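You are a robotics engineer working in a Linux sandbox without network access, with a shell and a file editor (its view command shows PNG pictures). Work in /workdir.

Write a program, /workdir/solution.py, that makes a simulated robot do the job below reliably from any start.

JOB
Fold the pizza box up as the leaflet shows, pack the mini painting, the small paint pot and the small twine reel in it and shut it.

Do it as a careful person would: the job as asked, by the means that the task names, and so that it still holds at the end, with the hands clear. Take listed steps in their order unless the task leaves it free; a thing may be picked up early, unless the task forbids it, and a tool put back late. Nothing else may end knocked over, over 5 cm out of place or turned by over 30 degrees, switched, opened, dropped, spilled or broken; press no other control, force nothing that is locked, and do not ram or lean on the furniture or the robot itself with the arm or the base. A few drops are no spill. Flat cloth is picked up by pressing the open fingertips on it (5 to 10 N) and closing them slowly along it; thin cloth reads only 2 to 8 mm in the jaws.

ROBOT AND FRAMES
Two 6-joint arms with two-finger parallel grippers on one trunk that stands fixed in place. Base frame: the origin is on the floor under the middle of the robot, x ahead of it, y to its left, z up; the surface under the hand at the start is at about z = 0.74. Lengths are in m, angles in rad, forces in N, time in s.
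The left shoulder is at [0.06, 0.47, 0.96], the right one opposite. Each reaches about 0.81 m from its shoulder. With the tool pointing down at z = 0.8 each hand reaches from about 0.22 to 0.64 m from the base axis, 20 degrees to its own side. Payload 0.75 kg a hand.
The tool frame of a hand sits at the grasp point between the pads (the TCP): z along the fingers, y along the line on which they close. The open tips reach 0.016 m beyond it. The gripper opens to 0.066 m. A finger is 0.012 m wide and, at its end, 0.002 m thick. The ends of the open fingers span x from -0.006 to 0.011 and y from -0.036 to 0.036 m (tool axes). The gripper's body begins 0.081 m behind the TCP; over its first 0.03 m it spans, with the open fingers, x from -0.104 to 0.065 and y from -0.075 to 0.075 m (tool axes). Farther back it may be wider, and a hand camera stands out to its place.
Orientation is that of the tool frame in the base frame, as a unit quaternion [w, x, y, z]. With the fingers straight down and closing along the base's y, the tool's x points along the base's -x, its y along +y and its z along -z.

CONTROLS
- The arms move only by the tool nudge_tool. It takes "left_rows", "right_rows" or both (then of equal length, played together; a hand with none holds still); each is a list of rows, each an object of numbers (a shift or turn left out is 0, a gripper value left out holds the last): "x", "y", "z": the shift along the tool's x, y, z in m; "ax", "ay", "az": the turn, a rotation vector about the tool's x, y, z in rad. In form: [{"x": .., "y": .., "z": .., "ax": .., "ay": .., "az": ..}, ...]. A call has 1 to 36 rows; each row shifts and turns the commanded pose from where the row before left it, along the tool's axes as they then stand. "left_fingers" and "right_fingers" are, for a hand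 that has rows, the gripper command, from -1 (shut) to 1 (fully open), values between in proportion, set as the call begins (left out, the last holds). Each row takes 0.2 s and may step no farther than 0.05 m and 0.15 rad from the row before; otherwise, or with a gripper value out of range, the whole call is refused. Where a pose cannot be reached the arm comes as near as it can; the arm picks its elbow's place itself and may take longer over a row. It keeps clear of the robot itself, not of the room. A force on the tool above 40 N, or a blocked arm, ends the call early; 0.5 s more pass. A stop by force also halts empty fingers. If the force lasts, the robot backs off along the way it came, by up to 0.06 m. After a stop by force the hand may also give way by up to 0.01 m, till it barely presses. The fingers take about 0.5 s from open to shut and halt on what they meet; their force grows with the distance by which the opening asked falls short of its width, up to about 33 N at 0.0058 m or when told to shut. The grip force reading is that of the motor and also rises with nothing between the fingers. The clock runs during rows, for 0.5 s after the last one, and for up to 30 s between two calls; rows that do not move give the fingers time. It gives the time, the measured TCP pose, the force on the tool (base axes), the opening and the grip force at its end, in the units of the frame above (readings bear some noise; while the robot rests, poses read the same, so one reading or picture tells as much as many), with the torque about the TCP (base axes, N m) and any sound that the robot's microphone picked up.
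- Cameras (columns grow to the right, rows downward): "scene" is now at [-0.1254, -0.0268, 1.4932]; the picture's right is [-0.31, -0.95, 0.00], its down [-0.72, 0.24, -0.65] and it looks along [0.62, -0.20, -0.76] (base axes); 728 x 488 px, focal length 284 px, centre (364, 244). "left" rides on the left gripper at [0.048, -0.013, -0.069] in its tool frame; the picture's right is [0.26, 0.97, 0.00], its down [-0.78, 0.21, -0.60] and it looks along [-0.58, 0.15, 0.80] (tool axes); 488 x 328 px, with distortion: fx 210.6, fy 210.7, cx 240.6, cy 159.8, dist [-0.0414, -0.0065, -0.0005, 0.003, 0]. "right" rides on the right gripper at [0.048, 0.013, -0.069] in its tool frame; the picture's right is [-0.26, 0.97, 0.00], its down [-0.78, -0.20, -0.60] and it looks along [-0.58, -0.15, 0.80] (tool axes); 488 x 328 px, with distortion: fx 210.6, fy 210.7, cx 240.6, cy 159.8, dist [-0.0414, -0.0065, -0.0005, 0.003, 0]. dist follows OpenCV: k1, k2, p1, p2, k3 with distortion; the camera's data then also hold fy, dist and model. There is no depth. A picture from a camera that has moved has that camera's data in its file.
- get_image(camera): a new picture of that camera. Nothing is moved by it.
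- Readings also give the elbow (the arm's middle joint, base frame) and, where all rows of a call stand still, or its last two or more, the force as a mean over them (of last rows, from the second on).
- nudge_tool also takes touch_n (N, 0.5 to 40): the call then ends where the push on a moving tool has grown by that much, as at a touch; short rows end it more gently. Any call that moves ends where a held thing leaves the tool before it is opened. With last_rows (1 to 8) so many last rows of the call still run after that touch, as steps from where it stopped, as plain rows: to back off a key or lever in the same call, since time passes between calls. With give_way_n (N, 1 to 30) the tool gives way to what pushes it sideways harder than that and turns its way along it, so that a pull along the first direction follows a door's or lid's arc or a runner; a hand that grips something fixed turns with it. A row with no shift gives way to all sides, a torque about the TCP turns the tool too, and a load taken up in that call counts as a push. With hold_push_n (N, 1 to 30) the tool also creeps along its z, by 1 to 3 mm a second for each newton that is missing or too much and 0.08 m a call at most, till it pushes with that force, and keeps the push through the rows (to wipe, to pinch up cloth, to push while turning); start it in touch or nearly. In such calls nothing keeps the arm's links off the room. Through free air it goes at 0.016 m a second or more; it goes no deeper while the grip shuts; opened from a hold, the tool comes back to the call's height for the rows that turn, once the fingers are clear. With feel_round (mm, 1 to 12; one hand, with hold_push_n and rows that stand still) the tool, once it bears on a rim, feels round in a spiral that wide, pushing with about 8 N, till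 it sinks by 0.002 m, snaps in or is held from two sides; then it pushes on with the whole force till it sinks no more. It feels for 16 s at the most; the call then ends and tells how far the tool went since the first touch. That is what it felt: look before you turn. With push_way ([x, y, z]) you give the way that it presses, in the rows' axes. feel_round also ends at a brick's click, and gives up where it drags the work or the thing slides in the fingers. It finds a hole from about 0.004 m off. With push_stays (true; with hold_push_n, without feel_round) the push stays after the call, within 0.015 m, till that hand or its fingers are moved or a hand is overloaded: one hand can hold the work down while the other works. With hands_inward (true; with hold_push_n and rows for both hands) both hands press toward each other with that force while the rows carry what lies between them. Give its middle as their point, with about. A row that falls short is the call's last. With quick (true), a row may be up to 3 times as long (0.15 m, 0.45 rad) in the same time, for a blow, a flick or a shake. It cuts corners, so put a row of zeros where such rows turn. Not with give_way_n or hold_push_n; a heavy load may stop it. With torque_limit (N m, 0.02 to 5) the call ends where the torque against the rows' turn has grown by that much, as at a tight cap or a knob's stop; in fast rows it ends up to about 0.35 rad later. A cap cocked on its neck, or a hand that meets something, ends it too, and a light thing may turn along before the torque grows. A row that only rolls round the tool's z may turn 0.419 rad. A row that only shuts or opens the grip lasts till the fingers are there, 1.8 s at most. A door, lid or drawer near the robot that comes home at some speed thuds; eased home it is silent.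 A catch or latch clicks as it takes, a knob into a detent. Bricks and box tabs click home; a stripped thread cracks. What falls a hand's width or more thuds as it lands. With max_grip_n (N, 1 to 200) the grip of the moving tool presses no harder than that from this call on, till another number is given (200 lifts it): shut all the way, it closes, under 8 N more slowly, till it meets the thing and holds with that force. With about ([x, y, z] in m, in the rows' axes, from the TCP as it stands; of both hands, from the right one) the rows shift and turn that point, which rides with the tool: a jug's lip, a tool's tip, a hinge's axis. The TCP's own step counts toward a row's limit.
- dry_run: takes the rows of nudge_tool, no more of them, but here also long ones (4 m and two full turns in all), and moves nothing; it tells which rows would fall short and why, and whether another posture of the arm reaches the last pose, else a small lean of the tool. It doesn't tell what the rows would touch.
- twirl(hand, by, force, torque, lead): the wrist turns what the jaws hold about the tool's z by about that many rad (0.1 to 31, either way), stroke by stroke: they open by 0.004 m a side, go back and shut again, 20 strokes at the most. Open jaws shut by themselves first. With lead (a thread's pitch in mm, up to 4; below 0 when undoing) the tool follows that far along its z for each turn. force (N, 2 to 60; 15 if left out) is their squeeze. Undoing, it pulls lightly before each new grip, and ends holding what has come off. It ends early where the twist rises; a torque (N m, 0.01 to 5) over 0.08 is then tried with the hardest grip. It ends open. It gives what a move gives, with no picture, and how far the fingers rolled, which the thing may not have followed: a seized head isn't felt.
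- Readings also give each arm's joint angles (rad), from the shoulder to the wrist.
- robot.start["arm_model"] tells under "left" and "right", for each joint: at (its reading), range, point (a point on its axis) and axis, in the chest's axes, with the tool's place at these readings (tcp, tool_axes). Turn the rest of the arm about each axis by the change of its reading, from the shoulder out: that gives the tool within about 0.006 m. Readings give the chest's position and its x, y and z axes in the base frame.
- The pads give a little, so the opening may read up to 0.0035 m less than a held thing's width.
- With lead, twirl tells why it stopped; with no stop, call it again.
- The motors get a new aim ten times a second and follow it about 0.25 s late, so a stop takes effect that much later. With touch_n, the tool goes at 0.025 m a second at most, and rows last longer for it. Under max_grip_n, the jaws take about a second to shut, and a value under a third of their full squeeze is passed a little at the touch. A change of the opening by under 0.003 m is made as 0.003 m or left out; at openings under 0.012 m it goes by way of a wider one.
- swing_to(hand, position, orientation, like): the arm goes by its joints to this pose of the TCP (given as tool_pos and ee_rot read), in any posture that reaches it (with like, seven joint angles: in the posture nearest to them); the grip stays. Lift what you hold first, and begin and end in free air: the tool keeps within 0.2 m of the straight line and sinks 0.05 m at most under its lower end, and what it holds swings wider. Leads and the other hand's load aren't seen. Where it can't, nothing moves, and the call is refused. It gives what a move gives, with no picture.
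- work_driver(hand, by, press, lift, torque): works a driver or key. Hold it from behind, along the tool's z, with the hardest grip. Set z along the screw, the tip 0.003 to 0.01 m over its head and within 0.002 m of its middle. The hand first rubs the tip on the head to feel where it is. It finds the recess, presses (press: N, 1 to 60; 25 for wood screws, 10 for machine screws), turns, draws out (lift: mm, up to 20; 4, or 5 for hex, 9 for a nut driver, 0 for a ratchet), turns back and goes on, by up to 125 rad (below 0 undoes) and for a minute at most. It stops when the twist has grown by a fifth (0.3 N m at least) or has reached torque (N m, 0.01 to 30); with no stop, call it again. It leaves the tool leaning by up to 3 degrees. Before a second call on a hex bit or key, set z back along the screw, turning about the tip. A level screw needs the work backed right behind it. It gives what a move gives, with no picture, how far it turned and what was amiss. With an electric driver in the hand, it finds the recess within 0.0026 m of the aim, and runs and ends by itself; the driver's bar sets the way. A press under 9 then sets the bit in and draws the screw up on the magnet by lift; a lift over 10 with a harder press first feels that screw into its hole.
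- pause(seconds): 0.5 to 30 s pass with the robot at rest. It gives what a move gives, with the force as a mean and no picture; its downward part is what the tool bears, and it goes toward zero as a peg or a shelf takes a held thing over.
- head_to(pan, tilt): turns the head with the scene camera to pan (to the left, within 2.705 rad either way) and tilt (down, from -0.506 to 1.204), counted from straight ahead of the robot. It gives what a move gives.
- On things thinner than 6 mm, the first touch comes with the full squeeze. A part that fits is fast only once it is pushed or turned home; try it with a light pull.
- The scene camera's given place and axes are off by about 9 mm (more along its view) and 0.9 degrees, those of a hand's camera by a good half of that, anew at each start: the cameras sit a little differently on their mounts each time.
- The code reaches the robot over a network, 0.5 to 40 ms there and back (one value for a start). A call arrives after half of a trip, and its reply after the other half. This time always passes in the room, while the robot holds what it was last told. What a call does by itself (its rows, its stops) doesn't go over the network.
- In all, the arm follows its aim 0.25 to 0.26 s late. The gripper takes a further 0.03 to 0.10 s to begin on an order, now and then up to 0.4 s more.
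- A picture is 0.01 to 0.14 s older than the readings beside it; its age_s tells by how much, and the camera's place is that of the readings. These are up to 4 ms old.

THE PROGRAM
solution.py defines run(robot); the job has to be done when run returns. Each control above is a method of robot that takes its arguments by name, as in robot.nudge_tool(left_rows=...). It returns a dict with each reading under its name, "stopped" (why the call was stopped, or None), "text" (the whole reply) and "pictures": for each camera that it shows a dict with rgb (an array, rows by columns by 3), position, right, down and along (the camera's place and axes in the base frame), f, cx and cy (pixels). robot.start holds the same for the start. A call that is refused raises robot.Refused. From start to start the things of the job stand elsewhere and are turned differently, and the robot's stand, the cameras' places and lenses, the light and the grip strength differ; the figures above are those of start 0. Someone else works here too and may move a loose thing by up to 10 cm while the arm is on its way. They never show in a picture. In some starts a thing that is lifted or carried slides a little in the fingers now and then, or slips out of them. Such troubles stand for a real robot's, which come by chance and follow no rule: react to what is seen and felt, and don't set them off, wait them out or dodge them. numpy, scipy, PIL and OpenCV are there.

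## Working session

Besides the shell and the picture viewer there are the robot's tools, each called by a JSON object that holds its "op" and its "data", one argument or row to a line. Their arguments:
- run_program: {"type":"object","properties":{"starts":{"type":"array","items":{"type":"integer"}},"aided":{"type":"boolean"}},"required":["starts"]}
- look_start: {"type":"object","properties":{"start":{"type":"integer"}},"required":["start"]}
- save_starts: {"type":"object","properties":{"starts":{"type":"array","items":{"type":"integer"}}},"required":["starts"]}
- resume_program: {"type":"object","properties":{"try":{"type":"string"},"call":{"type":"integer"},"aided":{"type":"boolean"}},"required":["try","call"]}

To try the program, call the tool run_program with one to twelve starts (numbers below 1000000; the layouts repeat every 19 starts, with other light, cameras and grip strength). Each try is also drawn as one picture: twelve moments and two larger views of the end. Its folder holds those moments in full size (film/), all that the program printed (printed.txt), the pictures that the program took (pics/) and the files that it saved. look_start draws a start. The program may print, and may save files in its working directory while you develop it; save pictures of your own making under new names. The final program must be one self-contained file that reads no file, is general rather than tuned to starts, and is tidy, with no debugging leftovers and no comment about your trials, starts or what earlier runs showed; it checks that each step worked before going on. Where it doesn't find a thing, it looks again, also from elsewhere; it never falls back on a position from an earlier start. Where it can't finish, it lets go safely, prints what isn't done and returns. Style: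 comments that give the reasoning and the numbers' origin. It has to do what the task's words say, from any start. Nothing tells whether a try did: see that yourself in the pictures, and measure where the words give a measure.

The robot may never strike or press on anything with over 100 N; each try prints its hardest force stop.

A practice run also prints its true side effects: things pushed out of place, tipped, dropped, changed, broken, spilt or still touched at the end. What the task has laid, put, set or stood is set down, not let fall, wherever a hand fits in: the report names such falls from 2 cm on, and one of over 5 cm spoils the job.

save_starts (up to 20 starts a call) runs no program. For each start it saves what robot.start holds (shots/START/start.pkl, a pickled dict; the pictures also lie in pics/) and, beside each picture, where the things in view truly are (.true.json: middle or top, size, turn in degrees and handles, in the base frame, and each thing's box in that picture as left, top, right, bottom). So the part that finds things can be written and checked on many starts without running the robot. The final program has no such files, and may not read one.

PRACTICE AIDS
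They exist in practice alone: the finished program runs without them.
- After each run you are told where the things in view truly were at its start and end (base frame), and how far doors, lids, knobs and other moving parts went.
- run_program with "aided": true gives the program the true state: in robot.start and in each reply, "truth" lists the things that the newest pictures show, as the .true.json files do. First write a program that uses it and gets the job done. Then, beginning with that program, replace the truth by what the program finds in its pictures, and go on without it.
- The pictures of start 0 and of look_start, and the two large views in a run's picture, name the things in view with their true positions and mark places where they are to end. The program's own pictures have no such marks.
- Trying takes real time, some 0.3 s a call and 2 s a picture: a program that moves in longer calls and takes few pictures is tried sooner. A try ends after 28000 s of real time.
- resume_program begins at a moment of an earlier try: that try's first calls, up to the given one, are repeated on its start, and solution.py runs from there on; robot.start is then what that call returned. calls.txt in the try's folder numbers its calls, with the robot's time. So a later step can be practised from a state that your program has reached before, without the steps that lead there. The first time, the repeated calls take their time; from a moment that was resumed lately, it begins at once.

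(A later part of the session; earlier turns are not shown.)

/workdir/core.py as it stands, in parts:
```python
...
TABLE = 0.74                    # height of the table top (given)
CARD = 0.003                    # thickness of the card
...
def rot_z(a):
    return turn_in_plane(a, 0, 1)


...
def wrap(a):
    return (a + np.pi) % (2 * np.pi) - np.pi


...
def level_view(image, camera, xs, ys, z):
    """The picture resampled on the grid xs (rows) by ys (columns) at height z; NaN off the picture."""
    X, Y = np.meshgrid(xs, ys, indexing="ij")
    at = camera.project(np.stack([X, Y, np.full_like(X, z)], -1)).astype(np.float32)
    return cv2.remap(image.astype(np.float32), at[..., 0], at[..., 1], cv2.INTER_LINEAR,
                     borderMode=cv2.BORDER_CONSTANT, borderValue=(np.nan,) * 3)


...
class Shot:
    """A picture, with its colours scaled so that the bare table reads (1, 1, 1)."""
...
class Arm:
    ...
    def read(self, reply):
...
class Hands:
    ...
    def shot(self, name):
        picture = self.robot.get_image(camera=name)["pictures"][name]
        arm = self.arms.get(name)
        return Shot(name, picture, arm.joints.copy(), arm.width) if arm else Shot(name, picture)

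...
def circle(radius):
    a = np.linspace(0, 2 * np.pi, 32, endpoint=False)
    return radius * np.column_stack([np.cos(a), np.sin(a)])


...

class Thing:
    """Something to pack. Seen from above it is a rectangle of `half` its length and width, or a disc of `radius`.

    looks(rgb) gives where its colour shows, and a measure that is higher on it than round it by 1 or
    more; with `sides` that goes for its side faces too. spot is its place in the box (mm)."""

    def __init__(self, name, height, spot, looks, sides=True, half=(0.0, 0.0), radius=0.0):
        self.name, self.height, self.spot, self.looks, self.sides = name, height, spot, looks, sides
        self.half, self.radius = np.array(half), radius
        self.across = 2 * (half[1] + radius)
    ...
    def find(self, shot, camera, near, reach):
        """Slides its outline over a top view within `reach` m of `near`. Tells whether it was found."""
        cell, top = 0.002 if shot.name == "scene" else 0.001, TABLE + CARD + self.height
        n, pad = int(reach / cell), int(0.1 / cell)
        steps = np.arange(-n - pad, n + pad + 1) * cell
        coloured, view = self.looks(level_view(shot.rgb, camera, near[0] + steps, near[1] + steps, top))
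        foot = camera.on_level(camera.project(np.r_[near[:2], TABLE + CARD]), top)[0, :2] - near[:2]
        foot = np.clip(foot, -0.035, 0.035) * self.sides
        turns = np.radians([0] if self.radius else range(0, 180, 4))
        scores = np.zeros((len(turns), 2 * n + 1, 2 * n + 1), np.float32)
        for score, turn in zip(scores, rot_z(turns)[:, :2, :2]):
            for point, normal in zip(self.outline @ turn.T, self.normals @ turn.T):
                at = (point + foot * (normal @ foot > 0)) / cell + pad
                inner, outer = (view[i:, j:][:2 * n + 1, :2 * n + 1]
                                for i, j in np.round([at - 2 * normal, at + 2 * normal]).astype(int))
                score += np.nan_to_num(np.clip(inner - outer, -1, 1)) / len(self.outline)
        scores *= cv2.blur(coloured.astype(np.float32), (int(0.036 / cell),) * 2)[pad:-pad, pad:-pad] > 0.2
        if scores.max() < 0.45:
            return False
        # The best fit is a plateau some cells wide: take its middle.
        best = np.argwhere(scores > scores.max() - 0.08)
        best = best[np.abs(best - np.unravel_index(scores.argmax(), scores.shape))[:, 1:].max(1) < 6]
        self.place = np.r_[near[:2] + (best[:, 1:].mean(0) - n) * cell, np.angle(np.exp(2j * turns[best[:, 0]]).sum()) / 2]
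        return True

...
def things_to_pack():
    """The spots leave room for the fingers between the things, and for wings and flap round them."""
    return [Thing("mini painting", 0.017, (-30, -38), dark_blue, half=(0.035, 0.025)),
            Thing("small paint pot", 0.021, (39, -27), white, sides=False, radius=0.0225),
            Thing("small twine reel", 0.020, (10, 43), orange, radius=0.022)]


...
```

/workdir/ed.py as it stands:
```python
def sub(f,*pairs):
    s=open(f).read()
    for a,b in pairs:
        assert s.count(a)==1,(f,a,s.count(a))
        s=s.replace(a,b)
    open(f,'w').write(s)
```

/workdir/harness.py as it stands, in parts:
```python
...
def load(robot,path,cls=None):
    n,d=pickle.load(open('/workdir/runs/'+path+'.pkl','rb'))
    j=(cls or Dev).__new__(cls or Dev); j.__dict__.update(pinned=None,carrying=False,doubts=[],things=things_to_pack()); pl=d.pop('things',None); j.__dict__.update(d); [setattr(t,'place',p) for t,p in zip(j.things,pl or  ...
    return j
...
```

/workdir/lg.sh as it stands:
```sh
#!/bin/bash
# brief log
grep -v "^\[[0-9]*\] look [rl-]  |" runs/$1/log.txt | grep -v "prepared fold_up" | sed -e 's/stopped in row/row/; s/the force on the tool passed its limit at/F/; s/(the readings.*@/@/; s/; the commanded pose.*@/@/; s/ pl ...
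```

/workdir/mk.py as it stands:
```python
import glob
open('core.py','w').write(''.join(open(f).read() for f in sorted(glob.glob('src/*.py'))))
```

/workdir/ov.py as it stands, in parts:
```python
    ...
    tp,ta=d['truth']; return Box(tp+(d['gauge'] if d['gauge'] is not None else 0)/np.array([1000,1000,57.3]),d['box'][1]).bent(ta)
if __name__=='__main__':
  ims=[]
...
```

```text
truly, parts that move: pizza box front wall turns from 90 (shut) to 0 (open) degrees: -0 at the start, -0.2 to 91.9 on the way, 89.5 at the end; pizza box right side turns from 90 (shut) to 0 (open) degrees: 0 at the start, 0 to 147.9 on the way, 89.5 at the end; pizza box wall top turns from 90 (shut) to 0 (open) degrees: -0 at the start, -0.2 to 95.2 on the way, 80.3 at the end; pizza box left side turns from 90 (shut) to 0 (open) degrees: 0 at the start, 0 to 148 on the way, 89.5 at the end; pizza box right front ear turns from 90 (shut) to 0 (open) degrees: -0 at the start, -30.8 to 165.6 on the way, 89.6 at the end; pizza box inner wall turns from 90 (shut) to 0 (open) degrees: 0 at the start, -0.1 to 110.2 on the way, 98.7 at the end; pizza box back wall turns from 90 (shut) to 0 (open) degrees: -0 at the start, -0.6 to 90.6 on the way, 89.5 at the end; pizza box left front ear turns from 90 (shut) to 0 (open) degrees: -0 at the start, -27.7 to 168.4 on the way, 89.6 at the end
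UNDONE []
[1316] end fS=89 nS=89 fFE=90 nFE=90 fBE=91 nBE=93 F=90 T=80 I=99 B=35 L=9 fW=87 nW=86 P=58 [332. -61.   0.]

start 17: the program ran to its end; ended at 2192 s after 1674 calls; force stops 16, the hardest at 42 N; side effects: none; picture: runs/111_start17/film.png
truly, at the start (base frame, m): pizza box middle [0.311, -0.056, 0.741], turned 167.0 degrees; mini painting middle [0.482, 0.257, 0.752], turned -97.0 degrees; pizza box inside top [0.311, -0.058, 0.743], turned 167.0 degrees; small paint pot middle [0.393, 0.267, 0.754], turned -97.0 degrees; small twine reel middle [0.315, 0.277, 0.754], turned -97.0 degrees; pizza box right side middle [0.198, -0.031, 0.741], turned to 0.0 degrees (shut 90.0, open 0.0); pizza box front wall middle [0.338, 0.062, 0.741], turned to -0.0 degrees (shut 90.0, open 0.0); pizza box wall top middle [0.344, 0.088, 0.741], turned to -0.0 degrees (shut 90.0, open 0.0); pizza box right front ear middle [0.225, 0.089, 0.741], turned to -0.0 degrees (shut 90.0, open 0.0); pizza box inner wall middle [0.349, 0.115, 0.741], turned to 0.0 degrees (shut 90.0, open 0.0); pizza box left side middle [0.424, -0.082, 0.741], turned to 0.0 degrees (shut 90.0, open 0.0); pizza box back wall middle [0.284, -0.174, 0.741], turned to -0.0 degrees (shut 90.0, open 0.0); pizza box right back ear middle [0.172, -0.148, 0.741], turned to 0.0 degrees (shut 90.0, open 0.0); pizza box left front ear middle [0.451, 0.038, 0.741], turned to -0.0 degrees (shut 90.0, open 0.0); kit tray middle [0.403, 0.266, 0.745], turned -97.0 degrees; pizza box left back ear middle [0.397, -0.199, 0.741], turned to 0.0 degrees (shut 90.0, open 0.0)
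truly, at the end (base frame, m): pizza box middle [0.423, -0.049, 0.741], turned 174.0 degrees; mini painting middle [0.482, 0.257, 0.752], turned -97.0 degrees; pizza box inside top [0.423, -0.051, 0.743], turned 174.0 degrees; small paint pot middle [0.393, 0.267, 0.754], turned -97.0 degrees; small twine reel middle [0.315, 0.277, 0.754], turned -97.0 degrees; pizza box lid flap middle [0.388, -0.395, 0.742], turned to 0.0 degrees (shut 90.0, open 0.0); yellow t-shirt middle [0.515, 0.505, 0.762], its own corners (two of the hem, then the upper outer ends) [[0.565, 0.529, 0.743], [0.511, 0.5, 0.742], [0.482, 0.567, 0.741], [0.559, 0.39, 0.741]], the middle of its top edge [0.469, 0.47, 0.742], 22% lying open; kit tray middle [0.403, 0.266, 0.745], turned -97.0 degrees; pizza box right lid wing middle [0.294, -0.277, 0.742], turned to 0.0 degrees (shut 90.0, open 0.0); pizza box lid middle [0.4, -0.284, 0.741], turned to -0.0 degrees (shut 90.0, open 0.0); pizza box left lid wing middle [0.504, -0.298, 0.742], turned to 0.0 degrees (shut 90.0, open 0.0)
truly, parts that move: pizza box right side turns from 90 (shut) to 0 (open) degrees: 0 at the start, 0 to 143.6 on the way, 80.4 at the end; pizza box front wall turns from 90 (shut) to 0 (open) degrees: -0 at the start, -0.5 to 119.6 on the way, 65.9 at the end; pizza box wall top turns from 90 (shut) to 0 (open) degrees: -0 at the start, -28.6 to 59 on the way, 10.7 at the end; pizza box right front ear turns from 90 (shut) to 0 (open) degrees: -0 at the start, -18.5 to 165.6 on the way, 90.9 at the end; pizza box inner wall turns from 90 (shut) to 0 (open) degrees: 0 at the start, -9.7 to 18.3 on the way, 0.4 at the end; pizza box left side turns from 90 (shut) to 0 (open) degrees: 0 at the start, 0 to 146.3 on the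 way, 74.7 at the end; pizza box back wall turns from 90 (shut) to 0 (open) degrees: -0 at the start, -0.3 to 1.6 on the way, 0 at the end; pizza box right back ear turns from 90 (shut) to 0 (open) degrees: 0 at the start, -18.4 to 172 on the way, 90.4 at the end
UNDONE ['roll', 'fw', 'nw', 'flap', 'back', 'pack', 'lid']
[1674] end fS=75 nS=80 fFE=91 nFE=91 fBE=91 nBE=90 F=75 T=11 [423. -49.  -6.]

start 18: the program ran to its end; ended at 1278 s after 844 calls; force stops 1, the hardest at 40 N; side effects: none; picture: runs/111_start18/film.png
truly, at the start (base frame, m): pizza box middle [0.5, -0.242, 0.741], turned 178.0 degrees; mini painting middle [0.53, 0.095, 0.752], turned -110.0 degrees; pizza box inside top [0.5, -0.244, 0.743], turned 178.0 degrees; small paint pot middle [0.445, 0.125, 0.754], turned -110.0 degrees; small twine reel middle [0.372, 0.152, 0.754], turned -110.0 degrees; pizza box right side middle [0.384, -0.237, 0.741], turned to 0.0 degrees (shut 90.0, open 0.0); pizza box right front ear middle [0.39, -0.115, 0.741], turned to -0.0 degrees (shut 90.0, open 0.0); pizza box front wall middle [0.505, -0.121, 0.741], turned to -0.0 degrees (shut 90.0, open 0.0); pizza box right back ear middle [0.38, -0.357, 0.741], turned to 0.0 degrees (shut 90.0, open 0.0); pizza box wall top middle [0.506, -0.094, 0.741], turned to -0.0 degrees (shut 90.0, open 0.0); pizza box back wall middle [0.495, -0.363, 0.741], turned to -0.0 degrees (shut 90.0, open 0.0); pizza box inner wall middle [0.507, -0.067, 0.741], turned to 0.0 degrees (shut 90.0, open 0.0); kit tray middle [0.454, 0.122, 0.745], turned -110.0 degrees; pizza box left side middle [0.615, -0.247, 0.741], turned to 0.0 degrees (shut 90.0, open 0.0); pizza box left front ear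 middle [0.62, -0.124, 0.741], turned to -0.0 degrees (shut 90.0, open 0.0); pizza box left back ear middle [0.61, -0.367, 0.741], turned to 0.0 degrees (shut 90.0, open 0.0)
truly, at the end (base frame, m): pizza box middle [0.339, -0.16, 0.741], turned 178.0 degrees; mini painting middle [0.309, -0.189, 0.751], turned 179.0 degrees; pizza box inside top [0.339, -0.161, 0.743], turned 178.0 degrees; small paint pot middle [0.375, -0.188, 0.753], turned -142.0 degrees; small twine reel middle [0.349, -0.113, 0.753], turned 143.0 degrees; pizza box back wall middle [0.336, -0.257, 0.766], turned to 87.7 degrees (shut 90.0, open 0.0); pizza box right back ear middle [0.271, -0.251, 0.766], turned to 89.9 degrees (shut 90.0, open 0.0); pizza box left back ear middle [0.4, -0.255, 0.766], turned to 89.8 degrees (shut 90.0, open 0.0)
truly, parts that move: pizza box right side turns from 90 (shut) to 0 (open) degrees: 0 at the start, 0 to 154.1 on the way, 89.6 at the end; pizza box right front ear turns from 90 (shut) to 0 (open) degrees: -0 at the start, -52.9 to 166.1 on the way, 89.6 at the end; pizza box front wall turns from 90 (shut) to 0 (open) degrees: -0 at the start, -1.8 to 93.7 on the way, 89.5 at the end; pizza box right back ear turns from 90 (shut) to 0 (open) degrees: 0 at the start, -52.8 to 172 on the way, 89.9 at the end; pizza box wall top turns from 90 (shut) to 0 (open) degrees: -0 at the start, -0.2 to 97.2 on the way, 82.3 at the end; pizza box back wall turns from 90 (shut) to 0 (open) degrees: -0 at the start, -0.3 to 90.6 on the way, 87.7 at the end; pizza box inner wall turns from 90 (shut) to 0 (open) degrees: 0 at the start, -0.1 to 108.7 on the way, 96.7 at the end; pizza box left side turns from 90 (shut) to 0 (open) degrees: 0 at the start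, 0 to 148.5 on the way, 89.6 at the end
UNDONE []
[844] end fS=89 nS=89 fFE=90 nFE=90 fBE=90 nBE=90 F=90 T=82 I=97 B=88 L=9 fW=92 nW=88 P=57 [ 339. -160.   -2.]
```

```bash
cd /workdir; cat > steps.py <<'E'
import sys,re,glob
for d in sorted(glob.glob('runs/%s_start*'%sys.argv[1]),key=lambda s:int(s.split('start')[1])):
    t=open(d+'/log.txt').read(); last=0; o=[]
    for m in re.finditer(r'CHECKPOINT (\w+) call (\d+)',t):
        o.append('%s %d'%(m[1],int(m[2])-last)); last=int(m[2])
    print(d.split('_')[1],' '.join(o),'| T:',len(re.findall('Trouble',t)))
E
python3 steps.py 111; cat runs/111_start2/log.txt | awk '/CHECKPOINT back/,0' | cut -c1-170 | head -40
```

```text
start2 cal 37 fs 78 ns 100 e1 36 e2 24 e3 35 e4 35 rf 50 roll 42 fw 87 nw 111 flap 56 back 48 | T: 3
start3 cal 37 fs 105 ns 87 e1 36 e2 24 e3 35 e4 35 rf 25 roll 44 fw 91 nw 89 flap 64 back 47 pack 97 lid 44 | T: 0
start4 cal 37 fs 79 ns 85 e1 36 e2 24 e3 35 e4 35 rf 25 roll 67 fw 89 nw 108 flap 66 back 48 pack 72 lid 44 | T: 0
start7 cal 37 fs 76 ns 104 e1 36 e2 24 e3 35 e4 35 rf 36 roll 82 fw 90 nw 88 flap 49 back 49 pack 132 lid 44 | T: 0
start8 cal 37 fs 90 ns 120 e1 26 e2 24 e3 35 e4 35 rf 50 roll 46 fw 89 nw 89 flap 57 back 49 pack 72 lid 33 | T: 0
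start10 cal 37 fs 80 ns 86 e1 36 e2 24 e3 35 e4 35 rf 61 roll 44 fw 90 nw 92 flap 56 back 49 pack 72 lid 44 | T: 0
start12 cal 37 fs 95 ns 159 e1 35 e2 24 e3 35 e4 35 rf 36 roll 71 fw 91 nw 122 flap 52 back 48 pack 87 lid 44 | T: 0
start13 cal 37 fs 79 ns 83 e1 36 e2 24 e3 35 e4 35 rf 132 roll 69 fw 90 nw 88 flap 66 back 47 pack 75 lid 44 | T: 0
start14 cal 36 fs 109 ns 85 e1 26 e2 24 e3 35 e4 35 rf 61 roll 44 fw 105 nw 124 flap 79 back 47 pack 87 lid 33 | T: 0
start15 cal 37 fs 120 ns 115 e1 36 e2 35 e3 35 e4 35 rf 111 roll 42 fw 88 nw 452 flap 55 back 48 pack 73 lid 33 | T: 0
start17 cal 36 fs 110 ns 116 e1 36 e2 24 e3 35 e4 35 rf 111 | T: 3
start18 cal 36 fs 69 ns 70 e1 36 e2 35 e3 35 e4 35 rf 61 roll 42 fw 110 nw 86 flap 66 back 46 pack 72 lid 44 | T: 0
CHECKPOINT back call 739 t=1088 real 669 cpu 69
[742] look -  | at [336. -49.  -8.] err [-1.   0.6 -0.6] play 0 share 0.91 0.3s
[745] find reel scene [561. 281.   0.] err [ 6. -5.]
[745] plan mini painting take turn -164 lean 8 put turn -90 lean 8
[749] find painting left NONE [0.394, 0.238, 0.752] 
[749] let go mini painting fallen False w 66.1 at [ 32.3 293.7  78.9] F [-6.3, 3.2, 1.4]
[754] look -  | at [336. -49.  -8.] err [-0.9  0.7 -0.6] play 0 share 0.91 0.3s
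[757] find reel scene [563. 281.   0.] err [ 8. -5.]
[757] plan mini painting take turn -164 lean 8 put turn -90 lean 8
[761] find painting left NONE [0.394, 0.238, 0.752] 
[761] let go mini painting fallen False w 66.1 at [ 30.9 292.5  78. ] F [-7.1, 4.3, 0.6]
[766] look -  | at [336. -49.  -8.] err [-0.9  0.6 -0.6] play 0 share 0.90 0.3s
[769] find reel scene [563. 281.   0.] err [ 8. -5.]
[769] plan mini painting take turn -165 lean 8 put turn -90 lean 8
[773] find painting left NONE [0.394, 0.238, 0.752] 
[773] let go mini painting fallen False w 66.1 at [ 30.9 292.4  79. ] F [-7.7, 4.7, 0.5]
[778] look -  | at [336. -49.  -8.] err [-1.   0.7 -0.6] play 0 share 0.90 0.3s
[781] find reel scene [563. 281.   0.] err [ 8. -5.]
[781] plan mini painting take turn -165 lean 8 put turn -90 lean 8
[785] find painting left NONE [0.394, 0.238, 0.752] 
[785] let go mini painting fallen False w 66.1 at [ 30.2 293.7  78.7] F [-6.7, 3.7, 0.5]
[790] look -  | at [336. -49.  -8.] err [-1.   0.7 -0.6] play 0 share 0.91 0.3s
[793] find reel scene [562. 281.   0.] err [ 7. -5.]
[793] plan mini painting take turn -164 lean 8 put turn -90 lean 8
[797] find painting left NONE [0.394, 0.238, 0.752] 
[797] let go mini painting fallen False w 66.1 at [ 31.6 293.2  78. ] F [-6.4, 4.8, 0.8]
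[802] look -  | at [336. -49.  -8.] err [-1.   0.6 -0.6] play 0 share 0.91 0.3s
[805] find reel scene [563. 281.   0.] err [ 8. -5.]
[805] plan mini painting take turn -165 lean 8 put turn -90 lean 8
[809] find painting left NONE [0.394, 0.238, 0.752] 
[809] let go mini painting fallen False w 66.1 at [ 30.6 292.7  77.9] F [-7.1, 3.5, 0.3]
[814] look -  | at [336. -49.  -8.] err [-1.   0.7 -0.6] play 0 share 0.91 0.4s
[817] find reel scene [563. 281.   0.] err [ 8. -5.]
[817] plan mini painting take turn -163 lean 8 put turn -90 lean 8
[821] find painting left NONE [0.394, 0.238, 0.752] 
[821] let go mini painting fallen False w 66.1 at [ 32.3 291.6  77.8] F [-5.7, 3.3, 1.8]
[826] look -  | at [336. -49.  -8.] err [-1.   0.6 -0.6] play 0 share 0.91 0.3s
[829] find reel scene [563. 281.   0.] err [ 8. -5.]
[829] plan mini painting take turn -164 lean 8 put turn -90 lean 8
[833] find painting left NONE [0.394, 0.238, 0.752] 
```

```bash
cd /workdir; ./lg.sh 111_start17 150 | awk '/CHECKPOINT e4/,0' | head -70
```

```text
CHECKPOINT e4 call 392 t=590 real 386 cpu 42
[392] shift r clamp [-91.6 0. 28. ] from [ 466. -172. -3.] to [ 448. -112. -8.]
[403] look - nS=81 | at [ 450. -113. -8.] share 0.97
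[411] prepared raise_front: 0 rooms [19.9] box 13.2
[428] look l nS=73(-3) F=-1 T=-0 I=1 | at [ 450. -113. -8.] share 0.94
[436] prepared raise_front: 0 rooms [19.8] box 12.5
[453] look l F=-0 T=-0 I=1 | at [ 451. -113. -8.] share 0.93
[461] prepared raise_front: 0 rooms [19.8] box 11.5
[478] look l F=0 T=-0 I=2 | at [ 452. -112. -8.] share 0.91
[481] look r nS=61(-4) | at [ 452. -112. -8.] share 0.92
[486] prepared raise_front: 0 rooms [20.] box 10.5
[503] look l nS=60(-5) F=39 T=6 I=6(+4) | at [ 452. -112. -8.] share 0.87
CHECKPOINT rf call 503 t=745 real 490 cpu 53
[503] shift r clamp [91.6 0. 28. ] from [ 452. -112. -8.] to [384. -64. 0.]
[507] look r nS=57(-7) | at [ 452. -112. -8.] share 0.91
[514] look - fS=83 nS=59(-5) | at [384. -66. 1.] share 0.92
[517] look r nS=59(-6) | at [384. -66. 1.] share 0.93
[521] look l nS=59(-6) T=4(-4) | at [384. -66. 1.] share 0.89
[522] prepared roll_front: 0 rooms [19.4] box 37.4
 [533] STOPPED row 2 (left hand): F 41 N @ work:2132 roll_front:1718
[538] look l fS=77 nS=59(-19)!! F=64 T=22(-9)!! I=14(+9)!! | at [386. -72. 1.] share 0.94
 resync r [-2. -1. -4.]
[542] look r nS=59(-19)!! nBE=96(+4) T=22(-8)!! I=14(+9)!! | at [386. -72. 1.] share 0.83
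 resync l [ 2. 1. -2.]
[547] look l nS=60(-18)!! nBE=97(+5) F=54 T=22(-8)!! I=14(+7) | at [382. -80. 2.] share 0.92
[548] prepared roll_front: 0 rooms [16.6] box 34.6
 [562] STOPPED row 2 (left hand): the held thing left the tool@ work:2132 roll_front:1721
 [569] STOPPED row 4 (left hand): F 40 N @ work:2132 roll_front:1725 click_home:1740
[573] look l fS=68 nS=58(-6) F=77 T=2 I=2 | at [ 388. -100. 1.] share 0.93
 resync r [-2. -1. -3.]
[577] look r nS=60(-5) | at [ 387. -102. 1.] share 0.95
 resync l [ 1. 1. -1.]
[582] look l nS=59(-5) F=67 | at [ 386. -103. 1.] share 0.83
[583] prepared roll_front: 0 rooms [11.3] box 34.5
 [621] STOPPED row 3 (left hand): F 40 N @ work:2132 roll_front:1725 click_home:1740
[625] look l nS=58(-6) nBE=96(+5) F=78 T=0(-4) I=4(+3) | at [ 391. -105. 0.] share 0.91
 resync r [-1. 0. -2.]
[629] look r nS=59(-5) T=0(-4) | at [ 392. -106. 0.] share 0.94
 resync l [ 0. 1. -1.]
[634] look l nS=59(-6) nBE=97(+6) F=68 I=5(+4) | at [ 391. -107. 0.] share 0.83
[635] prepared roll_front: 0 rooms [9.] box 32.4
 [673] STOPPED row 3 (left hand): F 40 N @ work:2132 roll_front:1725 click_home:1740
[677] look l nS=59(-6) nBE=96(+5) F=77 T=2 I=4(+3) | at [ 396. -109. -0.] share 0.93
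[677] shift r press [-40. 0. 3.] from [ 396. -109. -0.] to [408. -28. -0.]
 resync l [-0. 1. -2.]
 resync r [ 0. 1. -1.]
[683] look r nS=60(-5) F=66 | at [ 396. -110. -0.] share 0.92
[690] look - nS=59(-7) F=61 | at [409. -28. -1.] share 0.94
[693] look r nS=59(-7) | at [409. -28. -1.] share 0.93
[697] look l nS=58(-7) | at [409. -28. -1.] share 0.94
[698] prepared roll_front: 0 rooms [21.4] box 21.3
[753] look l nS=58(-7) fFE=91 F=78 T=3 I=4 | at [412. -31. -2.] share 0.90
[756] look r nS=58(-7) | at [412. -32. -2.] share 0.94
[760] look l nS=58(-7) F=67 | at [411. -33. -1.] share 0.84
[761] prepared roll_front: 0 rooms [21.1] box 20.6
[816] look l fS=62(-4) nS=58(-8) F=77 T=4 I=3 | at [414. -35. -2.] share 0.91
[819] look r nS=58(-8) | at [414. -36. -2.] share 0.93
[823] look l nS=58(-8) F=66 | at [414. -36. -2.] share 0.90
[824] prepared roll_front: 0 rooms [20.1] box 24.2
[879] look l nS=57(-15)!! F=78 T=4 I=4(+3) | at [419. -37. -3.] share 0.89
Trouble with roll: the inner wall does not click home
[882] look - nS=57(-15)!! | at [419. -38. -3.] share 0.82
[885] look r nS=68(-4) F=65 | at [419. -38. -3.] share 0.91
[890] prepared roll_front: 0 rooms [18.8] box 22.5
[945] look l F=78 T=3 I=3 | at [422. -40. -4.] share 0.89
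[952] look l F=65 | at [421. -42. -4.] share 0.89
[953] prepared roll_front: 0 rooms [17.7] box 22.7
 [996] STOPPED row 3 (left hand): F 40 N @ work:2132 roll_front:1725 click_home:1740
[1000] look l F=76 T=5 I=3 | at [423. -44. -4.] share 0.85
 resync r [-2. -0. -3.]
```

```bash
cd /workdir; ./lg.sh 111_start17 150 | awk '/CHECKPOINT fs/,/CHECKPOINT e4/' | head -50;  ./lg.sh 111_start15 150 | awk '/CHECKPOINT fw/,/CHECKPOINT nw/' | head -70; cat t17.py
```

```text
CHECKPOINT fs call 146 t=226 real 140 cpu 16
[146] shift r clamp [91.6 0. 28. ] from [299. -84. -11.] to [ 392. -208. -28.]
[176] look r nS=0 nFE=-1 nBE=2 | at [ 397. -209. -28.] share 0.96
[192] look r nS=7(-4) nFE=1 nBE=9(+9)!! | at [ 398. -210. -28.] share 0.94
 [199] STOPPED row 7 (right hand): F 40 N @ fold_up:1568 lift:1487 step:1453
[206] look r nS=29(-3) nFE=1 nBE=0 | at [ 407. -217. -29.] share 0.93
 resync r [-2. -2. -2.]
[230] look r nS=73 nFE=0 nBE=-0 | at [ 409. -218. -29.] share 0.93
[230] shift r clamp [91.6 0. 28. ] from [ 409. -218. -29.] to [ 392. -220. -28.]
 [252] STOPPED row 1 (right hand): F 41 N @ fold_up:1572 flatten:1513 step:1453
 [256] STOPPED row 1 (right hand): F 40 N @ fold_up:1573 leave:1522 step:1453
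[262] look r nS=80 nFE=-12 nBE=-12 | at [ 406. -226. -29.] share 0.94
CHECKPOINT ns call 262 t=375 real 245 cpu 27
[262] shift r clamp [91.6 0. 28. ] from [ 406. -226. -29.] to [ 416. -112. -16.]
 resync r [-1. -1. -3.]
 resync l [0. 0. 0.]
[282] prepared fold_ear: 0 rooms [21.9 18.2] box 41.3
[298] look r nS=76 nBE=92 | at [ 415. -114. -16.] share 0.90
CHECKPOINT e1 call 298 t=434 real 285 cpu 32
[306] prepared fold_ear: 0 rooms [22.3 17.8] box 40.8
[322] look r fS=78 fBE=95 | at [ 414. -113. -16.] share 0.91
CHECKPOINT e2 call 322 t=468 real 308 cpu 33
[322] shift r clamp [91.6 0. 28. ] from [ 414. -113. -16.] to [ 336. -160. -20.]
[333] look - fS=84 | at [ 337. -155. -20.] share 0.99
[341] prepared fold_ear: 0 rooms [21.5 21.5] box 30.6
[357] look r fS=78 fFE=90 | at [ 337. -154. -20.] share 0.97
CHECKPOINT e3 call 357 t=527 real 345 cpu 37
[357] shift r clamp [-91.6 0. 28. ] from [ 337. -154. -20.] to [ 464. -172. -4.]
[368] look - nS=80 | at [ 467. -173. -4.] share 0.97
[376] prepared fold_ear: 0 rooms [17.2 17.6] box 7.5
[392] look r nS=76 nFE=88 | at [ 466. -172. -3.] share 0.96
CHECKPOINT e4 call 392 t=590 real 386 cpu 42
CHECKPOINT fw call 654 t=946 real 597 cpu 62
[654] shift r clamp [-91.6 0. 28. ] from [357. 3. -13.] to [368. -16. 4.]
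[685] look r nW=2 | at [371. -18. 3.] share 0.92
[706] look r nW=0 | at [371. -23. 3.] share 0.89
[728] look r nW=2 | at [375. -27. 2.] share 0.91
[747] look r nW=1 | at [379. -33. 1.] share 0.90
[769] look r nW=-1 | at [376. -39. 0.] share 0.89
[769] shift r clamp [-91.6 0. 28. ] from [376. -39. 0.] to [368. -28. 4.]
[801] look r nW=2 | at [370. -34. 2.] share 0.90
[820] look r nW=2 | at [368. -40. 2.] share 0.91
[820] shift r clamp [-91.6 0. 28. ] from [368. -40. 2.] to [368. -28. 4.]
[853] look r nW=1 | at [371. -36. 2.] share 0.90
[872] look r nW=0 | at [373. -43. 1.] share 0.90
[872] shift r clamp [-91.6 0. 28. ] from [373. -43. 1.] to [368. -28. 4.]
[904] look r fW=83(-4) nW=2 | at [365. -33. 2.] share 0.91
[923] look r nW=1 | at [365. -39. 2.] share 0.87
[923] shift r clamp [-91.6 0. 28. ] from [365. -39. 2.] to [368. -28. 4.]
[955] look r nW=3 | at [362. -36. 2.] share 0.85
[955] shift r clamp [-91.6 0. 28. ] from [362. -36. 2.] to [368. -28. 4.]
[987] look r nW=5 | at [363. -36. 2.] share 0.84
[987] shift r clamp [-91.6 0. 28. ] from [363. -36. 2.] to [368. -28. 4.]
[997] look - nW=2(-4) | at [366. -29. 3.] share 0.91
[1015] look r fW=83(-5) nW=22(-4) | at [362. -33. 3.] share 0.86
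[1036] look r fW=87 nW=39 | at [370. -33. 3.] share 0.89
[1061] look r nW=69 | at [374. -35. 3.] share 0.87
[1082] look r nW=75 | at [381. -38. 2.] share 0.84
[1106] look r nW=85 | at [382. -41. 1.] share 0.88
CHECKPOINT nw call 1106 t=1498 real 940 cpu 101
import pickle,sys,numpy as np,cv2
from core import *
rows=[]
for f in sys.argv[1:]:
    raw,cam,near,reach,name,T=pickle.load(open(f,'rb')); sh=Shot('left' if raw['rgb'].shape[0]<400 else 'scene',raw); t=[t for t in things_to_pack() if t.name==name][0]
    ok=t.find(sh,cam,near,reach); print(f,ok,t.place,T and T['centre'],np.median(sh.rgb.reshape(-1,3),0))
    st=np.arange(-164,164)*0.0005; v=np.nan_to_num(level_view(sh.rgb,cam,near[0]+st,near[1]+st,TABLE+CARD+t.height))
    a=np.clip(v[...,::-1]*180,0,255).astype(np.uint8).copy(); L=t.looks(v)[1]; b=np.clip((L-L.min())/np.ptp(L)*255,0,255).astype(np.uint8)[...,None].repeat(3,2)
    if ok:
        for p in t.outline@rot_z(t.place[2])[:2,:2].T+t.place[:2]: cv2.circle(a,tuple(((p-near[:2])/0.0005+164).astype(int)[::-1].tolist()),2,(0,255,0),-1)
    rows.append(np.hstack([cv2.resize(raw['rgb'][...,::-1],(488,328)),a,b]))
cv2.imwrite('tmp/m.png',np.vstack(rows))
```

View /workdir/runs/111_start17/film.png

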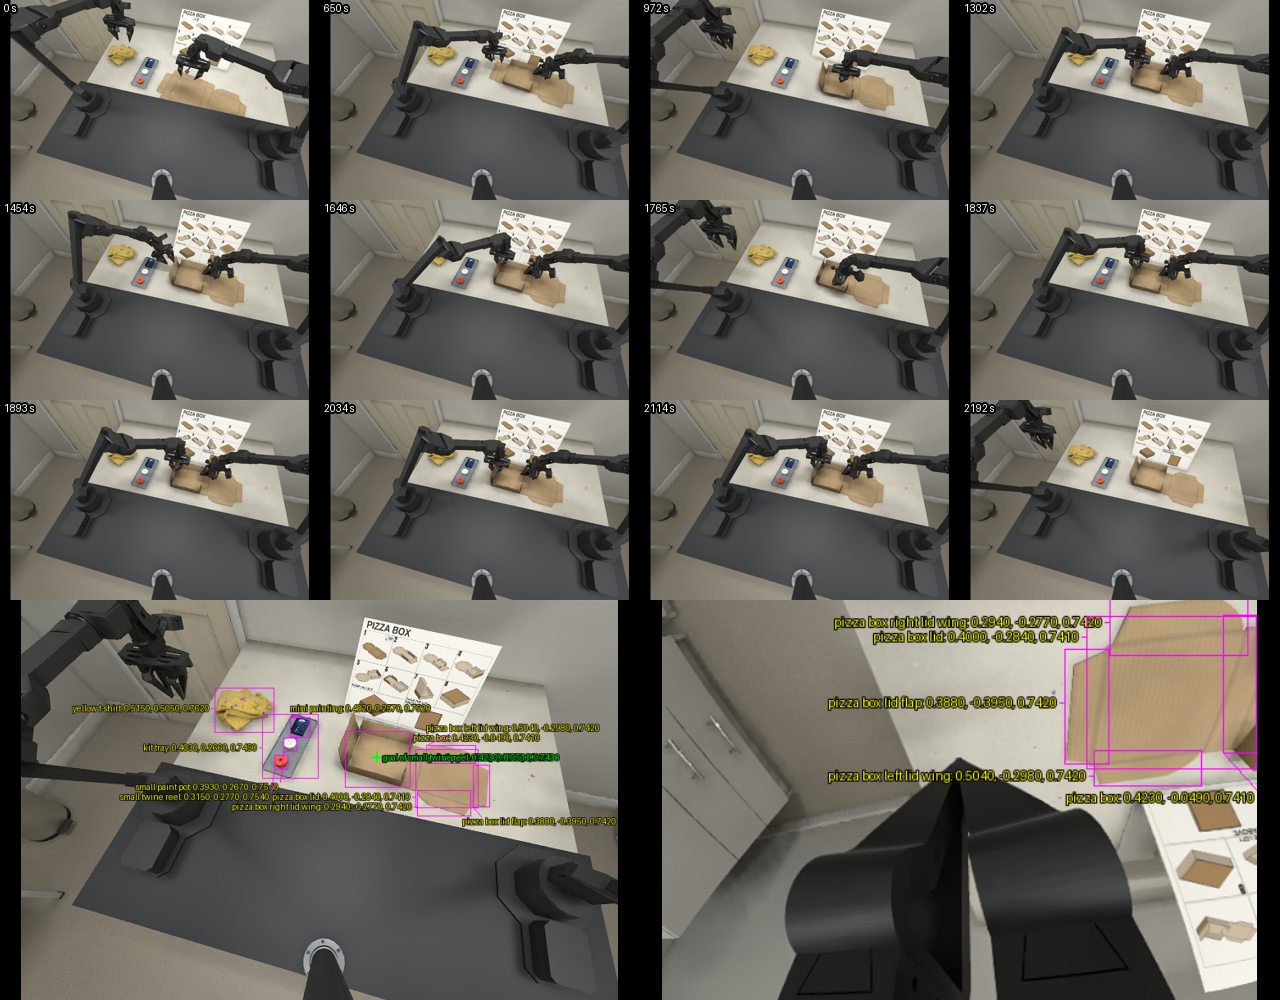

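```bash
cd /workdir; python3 t17.py runs/111_start2/find_0749.pkl; grep -h "find\|Trouble\|STOPPED" <(for s in 3 7 12 14; do awk '/CHECKPOINT back/,/CHECKPOINT pack/' runs/111_start$s/log.txt; echo "find ---- $s"; done) | cut -c1-110
```

```text
runs/111_start2/find_0749.pkl False None [0.394, 0.238, 0.752] [0.5466667 0.5560538 0.5942029]
[729] find painting left [311. 143. -84.] err [-21. -16.] turn 89
[741] find painting left [311. 142. -84.] err [-21. -17.] turn 89
[753] find painting left [329. 155.   6.] err [-3. -4.] turn -1
[755] find painting left [322. 155.   8.] err [-10.  -4.] turn 1
[775] find pot left [422. 169.   0.] err [1. 0.]
[777] find pot left [422. 170.   0.] err [1. 1.]
[797] find reel left [494. 178.   0.] err [-5. -0.]
[799] find reel left [494. 178.   0.] err [-5.  0.]
find ---- 3
[750] find painting left [447. 173.  16.] err [5. 5.] turn 1
[752] find painting left [451. 185. -76.] err [ 9. 17.] turn 89
[762] find painting left [447. 173.  16.] err [5. 5.] turn 1
[764] find painting left [451. 185. -76.] err [ 9. 17.] turn 89
[774] find painting left [447. 172.  16.] err [5. 4.] turn 1
[776] find painting left [451. 185. -76.] err [ 9. 17.] turn 89
[786] find painting left [447. 172.  16.] err [5. 4.] turn 1
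[788] find painting left [452. 185. -76.] err [10. 17.] turn 89
[798] find painting left [447. 172.  15.] err [5. 4.] turn 0
[800] find painting left [451. 185. -76.] err [ 9. 17.] turn 89
[810] find painting left [447. 172.  15.] err [5. 4.] turn 0
[812] find painting left [445. 172.  16.] err [3. 4.] turn 1
[832] find pot left [355. 148.   0.] err [-0.  3.]
[834] find pot left [354. 147.   0.] err [-1.  2.]
[854] find reel left [278. 124.   0.] err [-2. -1.]
[856] find reel left [278. 123.   0.] err [-2. -2.]
find ---- 7
[849] find painting left [449. 191.  -5.] err [-6. -2.] turn -3
[851] find painting left [449. 196.  -1.] err [-6.  3.] turn 1
[871] find pot left [348. 191.   0.] err [-109.   -3.]
[873] find pot left [352. 193.   0.] err [-105.   -1.]
[886] find pot left [452. 199.   0.] err [-5.  5.]
[888] find pot left [452. 199.   0.] err [-5.  5.]
[908] find reel left [281. 205.   0.] err [-7.  6.]
[910] find reel left [281. 205.   0.] err [-7.  6.]
find ---- 12
[814] find painting scene [585. 135.  21.] err [8. 8.] turn 1
[815] find pot scene [498. 104.   0.] err [6. 7.]
[816] find reel scene [427.  77.   0.] err [8. 6.]
[829] find painting scene [586. 135.  20.] err [9. 8.] turn -0
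[830] find pot scene [498. 103.   0.] err [6. 6.]
[831] find reel scene [426.  77.   0.] err [7. 6.]
[834] find painting left [587. 134.  20.] err [10.  7.] turn 0
[836] find painting left [587. 134.  20.] err [10.  7.] turn 0
[851] find painting scene [ 279. -109.   81.] err [7. 3.] turn -2
[852] find pot scene [498. 104.   0.] err [6. 7.]
[853] find reel scene [426.  77.   0.] err [7. 6.]
[856] find pot left [497. 101.   0.] err [5. 4.]
[858] find pot left [497. 101.   0.] err [5. 4.]
[873] find painting scene [ 279. -109.   82.] err [7. 3.] turn -1
[874] find pot scene [ 345. -111.    0.] err [6. 4.]
[875] find reel scene [426.  77.   0.] err [7. 6.]
[878] find reel left [425.  75.   0.] err [6. 4.]
[880] find reel left [425.  75.   0.] err [6. 4.]
[895] find painting scene [ 279. -109.   82.] err [7. 3.] turn -1
[896] find pot scene [ 345. -111.    0.] err [6. 4.]
find ---- 14
```

View /workdir/tmp/m.png

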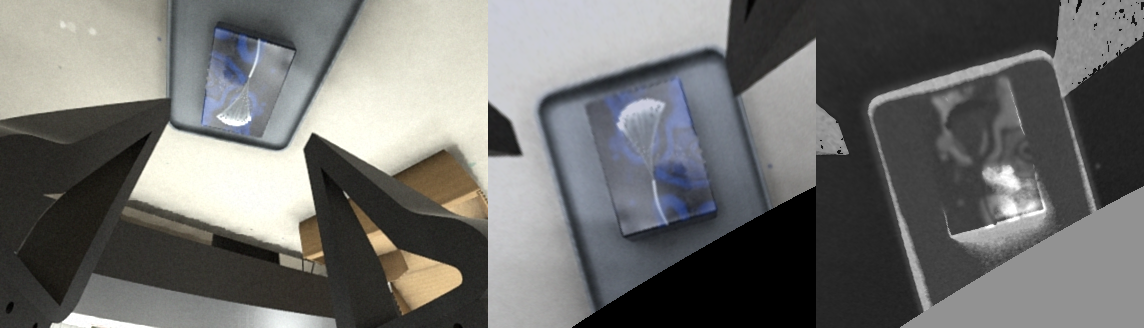

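```bash
cd /workdir; grep -n "def level_view" -A14 src/*.py | cut -d- -f3- ; grep -n "class Shot" -A32 src/a_base.py | cut -d- -f2-; ls runs/1[01]*/find_*.pkl | wc -l
```

```text
src/a_base.py:136:def level_view(image, camera, xs, ys, z):
    """The picture resampled on the grid xs (rows) by ys (columns) at height z; NaN off the picture."""
    X, Y = np.meshgrid(xs, ys, indexing="ij")
    at = camera.project(np.stack([X, Y, np.full_like(X, z)], -1)).astype(np.float32)
    return cv2.remap(image.astype(np.float32), at[..., 0], at[..., 1], cv2.INTER_LINEAR,
                     borderMode=cv2.BORDER_CONSTANT, borderValue=(np.nan,) * 3)


def profiles(image, at, tangent, normal, steps):
    """Image values across edges: one row an edge point, averaged over 3 px along the edge."""
    xy = at[:, None] + normal[:, None] * steps[None, :, None]
    return sum(map_coordinates(image, [xy[..., 1] + k * tangent[:, 1:], xy[..., 0] + k * tangent[:, :1]],
                               order=1, mode="nearest") for k in (-1, 0, 1)) / 3


178:class Shot:
    """A picture, with its colours scaled so that the bare table reads (1, 1, 1)."""

    def __init__(self, name, picture, joints=None, width=None):
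        self.name, self.joints, self.width = name, joints, width
        self.given = Camera.of(picture)
        raw = np.asarray(picture["rgb"], np.float32)
        self.rgb = raw / self.table_colour(raw)
        smooth = cv2.GaussianBlur(self.rgb, (0, 0), 0.65)
        self.light = smooth.mean(-1)    # table 1, card 0.8 and less in shade, robot under 0.4
        self.tint = tint_of(smooth)     # card 0.15 to 0.25, table and robot 0, tray -0.08

    def table_colour(self, raw):
        # Of the bright pixels that look onto the work area, the table's are the least brown
        # ones but for the bluish tray, which is darker.
        rows, cols = np.mgrid[2:raw.shape[0]:6, 2:raw.shape[1]:6].reshape(2, -1)
        spots = self.given.on_level(np.column_stack([cols, rows]), TABLE)
        seen = raw[rows, cols]
        near = (spots[:, 0] > 0.15) & (spots[:, 0] < 0.75) & (np.abs(spots[:, 1] + 0.1) < 0.6)
        seen = seen[near] if near.sum() > 100 else seen
        seen = seen[seen.mean(1) > 0.7 * np.percentile(seen.mean(1), 90)]
        brown = np.log((seen[:, 0] + 1) / (seen[:, 2] + 1))
        return np.median(seen[brown < np.percentile(brown, 10) + 0.12], 0) + 1

    def shows(self, pixels, margin=4):
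        rows, cols = self.light.shape
        return ((pixels > margin) & (pixels < np.array([cols, rows]) - 1 - margin)).all(-1)


def tint_of(rgb):
    """How much redder than blue a colour is, whatever the light on it."""
    return (rgb[..., 0] - rgb[..., 2]) / (rgb[..., 0] + rgb[..., 2] + 0.1)

171
```

```bash
cd /workdir; cp core.py old/core_111.py; python3 - <<'E'
from ed import sub
sub('src/g_pack.py',
("""        coloured, view = self.looks(level_view(shot.rgb, camera, near[0] + steps, near[1] + steps, top))
""","""        rgb = level_view(shot.rgb, camera, near[0] + steps, near[1] + steps, top)
        (coloured, view), edges = self.looks(rgb), edge_directions(rgb)
"""),
("""        for score, turn in zip(scores, rot_z(turns)[:, :2, :2]):
            for point, normal in zip(self.outline @ turn.T, self.normals @ turn.T):
                at = (point + foot * (normal @ foot > 0)) / cell + pad
                inner, outer = (view[i:, j:][:2 * n + 1, :2 * n + 1]
                                for i, j in np.round([at - 2 * normal, at + 2 * normal]).astype(int))
                score += np.nan_to_num(np.clip(inner - outer, -1, 1)) / len(self.outline)
""","""
        def slid(image, point):
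            i, j = np.round(point / cell).astype(int) + pad
            return image[i:, j:][:2 * n + 1, :2 * n + 1]

        # A sheen can take a thing's colour away, but not its edges: both count.
        for score, turn in zip(scores, rot_z(turns)[:, :2, :2]):
            for point, normal in zip(self.outline @ turn.T, self.normals @ turn.T):
                inner, outer = (slid(view, point + foot * (normal @ foot > 0) + k * cell * normal) for k in (-2, 2))
                along = (slid(edges, point) * complex(*normal).conjugate() ** 2).real
                score += (W[0] * np.nan_to_num(np.clip(inner - outer, -1, 1)) + W[1] * along) / len(self.outline)
"""),
("""class Thing:
""","""W=[0.5,0.5,0.02,0.45,0.2,0.05]
def edge_directions(rgb):
    \"\"\"Twice the direction across the edge at each pixel, as a complex number: of length 1 on a clear edge, else less.\"\"\"
    level = cv2.GaussianBlur(np.log(rgb + 0.05), (0, 0), 0.8)
    slope = np.gradient(level, axis=0) + 1j * np.gradient(level, axis=1)
    return np.nan_to_num((slope ** 2).mean(-1) / ((np.abs(slope) ** 2).mean(-1) + W[2] ** 2))


class Thing:
"""),
("""[pad:-pad, pad:-pad] > 0.2
        if scores.max() < 0.45:""","""[pad:-pad, pad:-pad] > W[4]
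        self.score=scores.max()
        if scores.max() < W[3]:"""),("scores.max() - 0.08","scores.max() - W[5]"))
E
python3 mk.py; cat > t18.py <<'E'
import pickle,sys,glob,numpy as np,cv2,core
from core import *
np.set_printoptions(precision=2,suppress=True,linewidth=200)
fs=sorted(glob.glob('runs/1[01]*/find_*.pkl')); fs=[f for f in fs if not ('111_start2/' in f and f>'runs/111_start2/find_0762')]
D=[(f,)+pickle.load(open(f,'rb')) for f in fs]
def ev(name,show=None):
    tiles=[];out=[]
    for f,raw,cam,near,reach,nm,T in D:
        if name not in nm or raw['rgb'].shape[0]>400: continue
        sh=Shot('left',raw); t=[t for t in things_to_pack() if t.name==nm][0]
        ok=t.find(sh,cam,near,reach)
        d=(t.place[:2]-near[:2])*1e3 if ok else [np.nan]*2
        tt=np.degrees(wrap(2*(t.place[2]-np.radians(T['yaw']+90)))/2) if ok and T and not t.radius else 0
        out.append((t.score,*d,tt))
        st=np.arange(-80,80)*0.0008; v=np.nan_to_num(level_view(sh.rgb,cam,near[0]+st,near[1]+st,TABLE+CARD+t.height))
        a=np.clip(v[...,::-1]*200,0,255).astype(np.uint8).copy()
        if ok:
            for p in t.outline@rot_z(t.place[2])[:2,:2].T+t.place[:2]: cv2.circle(a,tuple(((p-near[:2])/0.0008+80).astype(int)[::-1].tolist()),1,(0,255,0),-1)
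        cv2.putText(a,'%s %.2f'%(f[5:].replace('_start','/').replace('/find_',' ')[:-4],t.score),(2,12),0,0.38,(0,0,255),1); tiles.append(a)
    if show:
        w=10; tiles+=[tiles[0]*0]*(-len(tiles)%w); cv2.imwrite(show,np.vstack([np.hstack(tiles[i:i+w]) for i in range(0,len(tiles),w)]))
    return np.array(out)
if __name__=='__main__':
    core.W[:]=eval(sys.argv[2]); o=ev(sys.argv[1],'tmp/m.png'); print(len(o),'scores',np.sort(o[:,0])[:12],'turn',np.sort(np.abs(o[:,3]))[-6:],'none',np.isnan(o[:,1]).sum(),'d',np.sort(np.hypot(o[:,1],o[:,2]))[-12:])
E
time python3 t18.py painting "[0.3,0.7,0.02,0.3,-1,0.05]"
```

```text
51 scores [0.33 0.34 0.6  0.6  0.62 0.64 0.66 0.66 0.66 0.66 0.67 0.67] turn [2.33 2.4  2.67 3.   3.   3.  ] none 0 d [ 4.81  4.84  4.96  5.    5.02  7.86  8.95 24.86 26.19 26.52 62.85 78.94]/workdir/core.py:1879: RuntimeWarning: invalid value encountered in divide
  return np.nan_to_num((slope ** 2).mean(-1) / ((np.abs(slope) ** 2).mean(-1) + W[2] ** 2))

real	0m7.180s
user	0m6.513s
sys	0m0.315s
```

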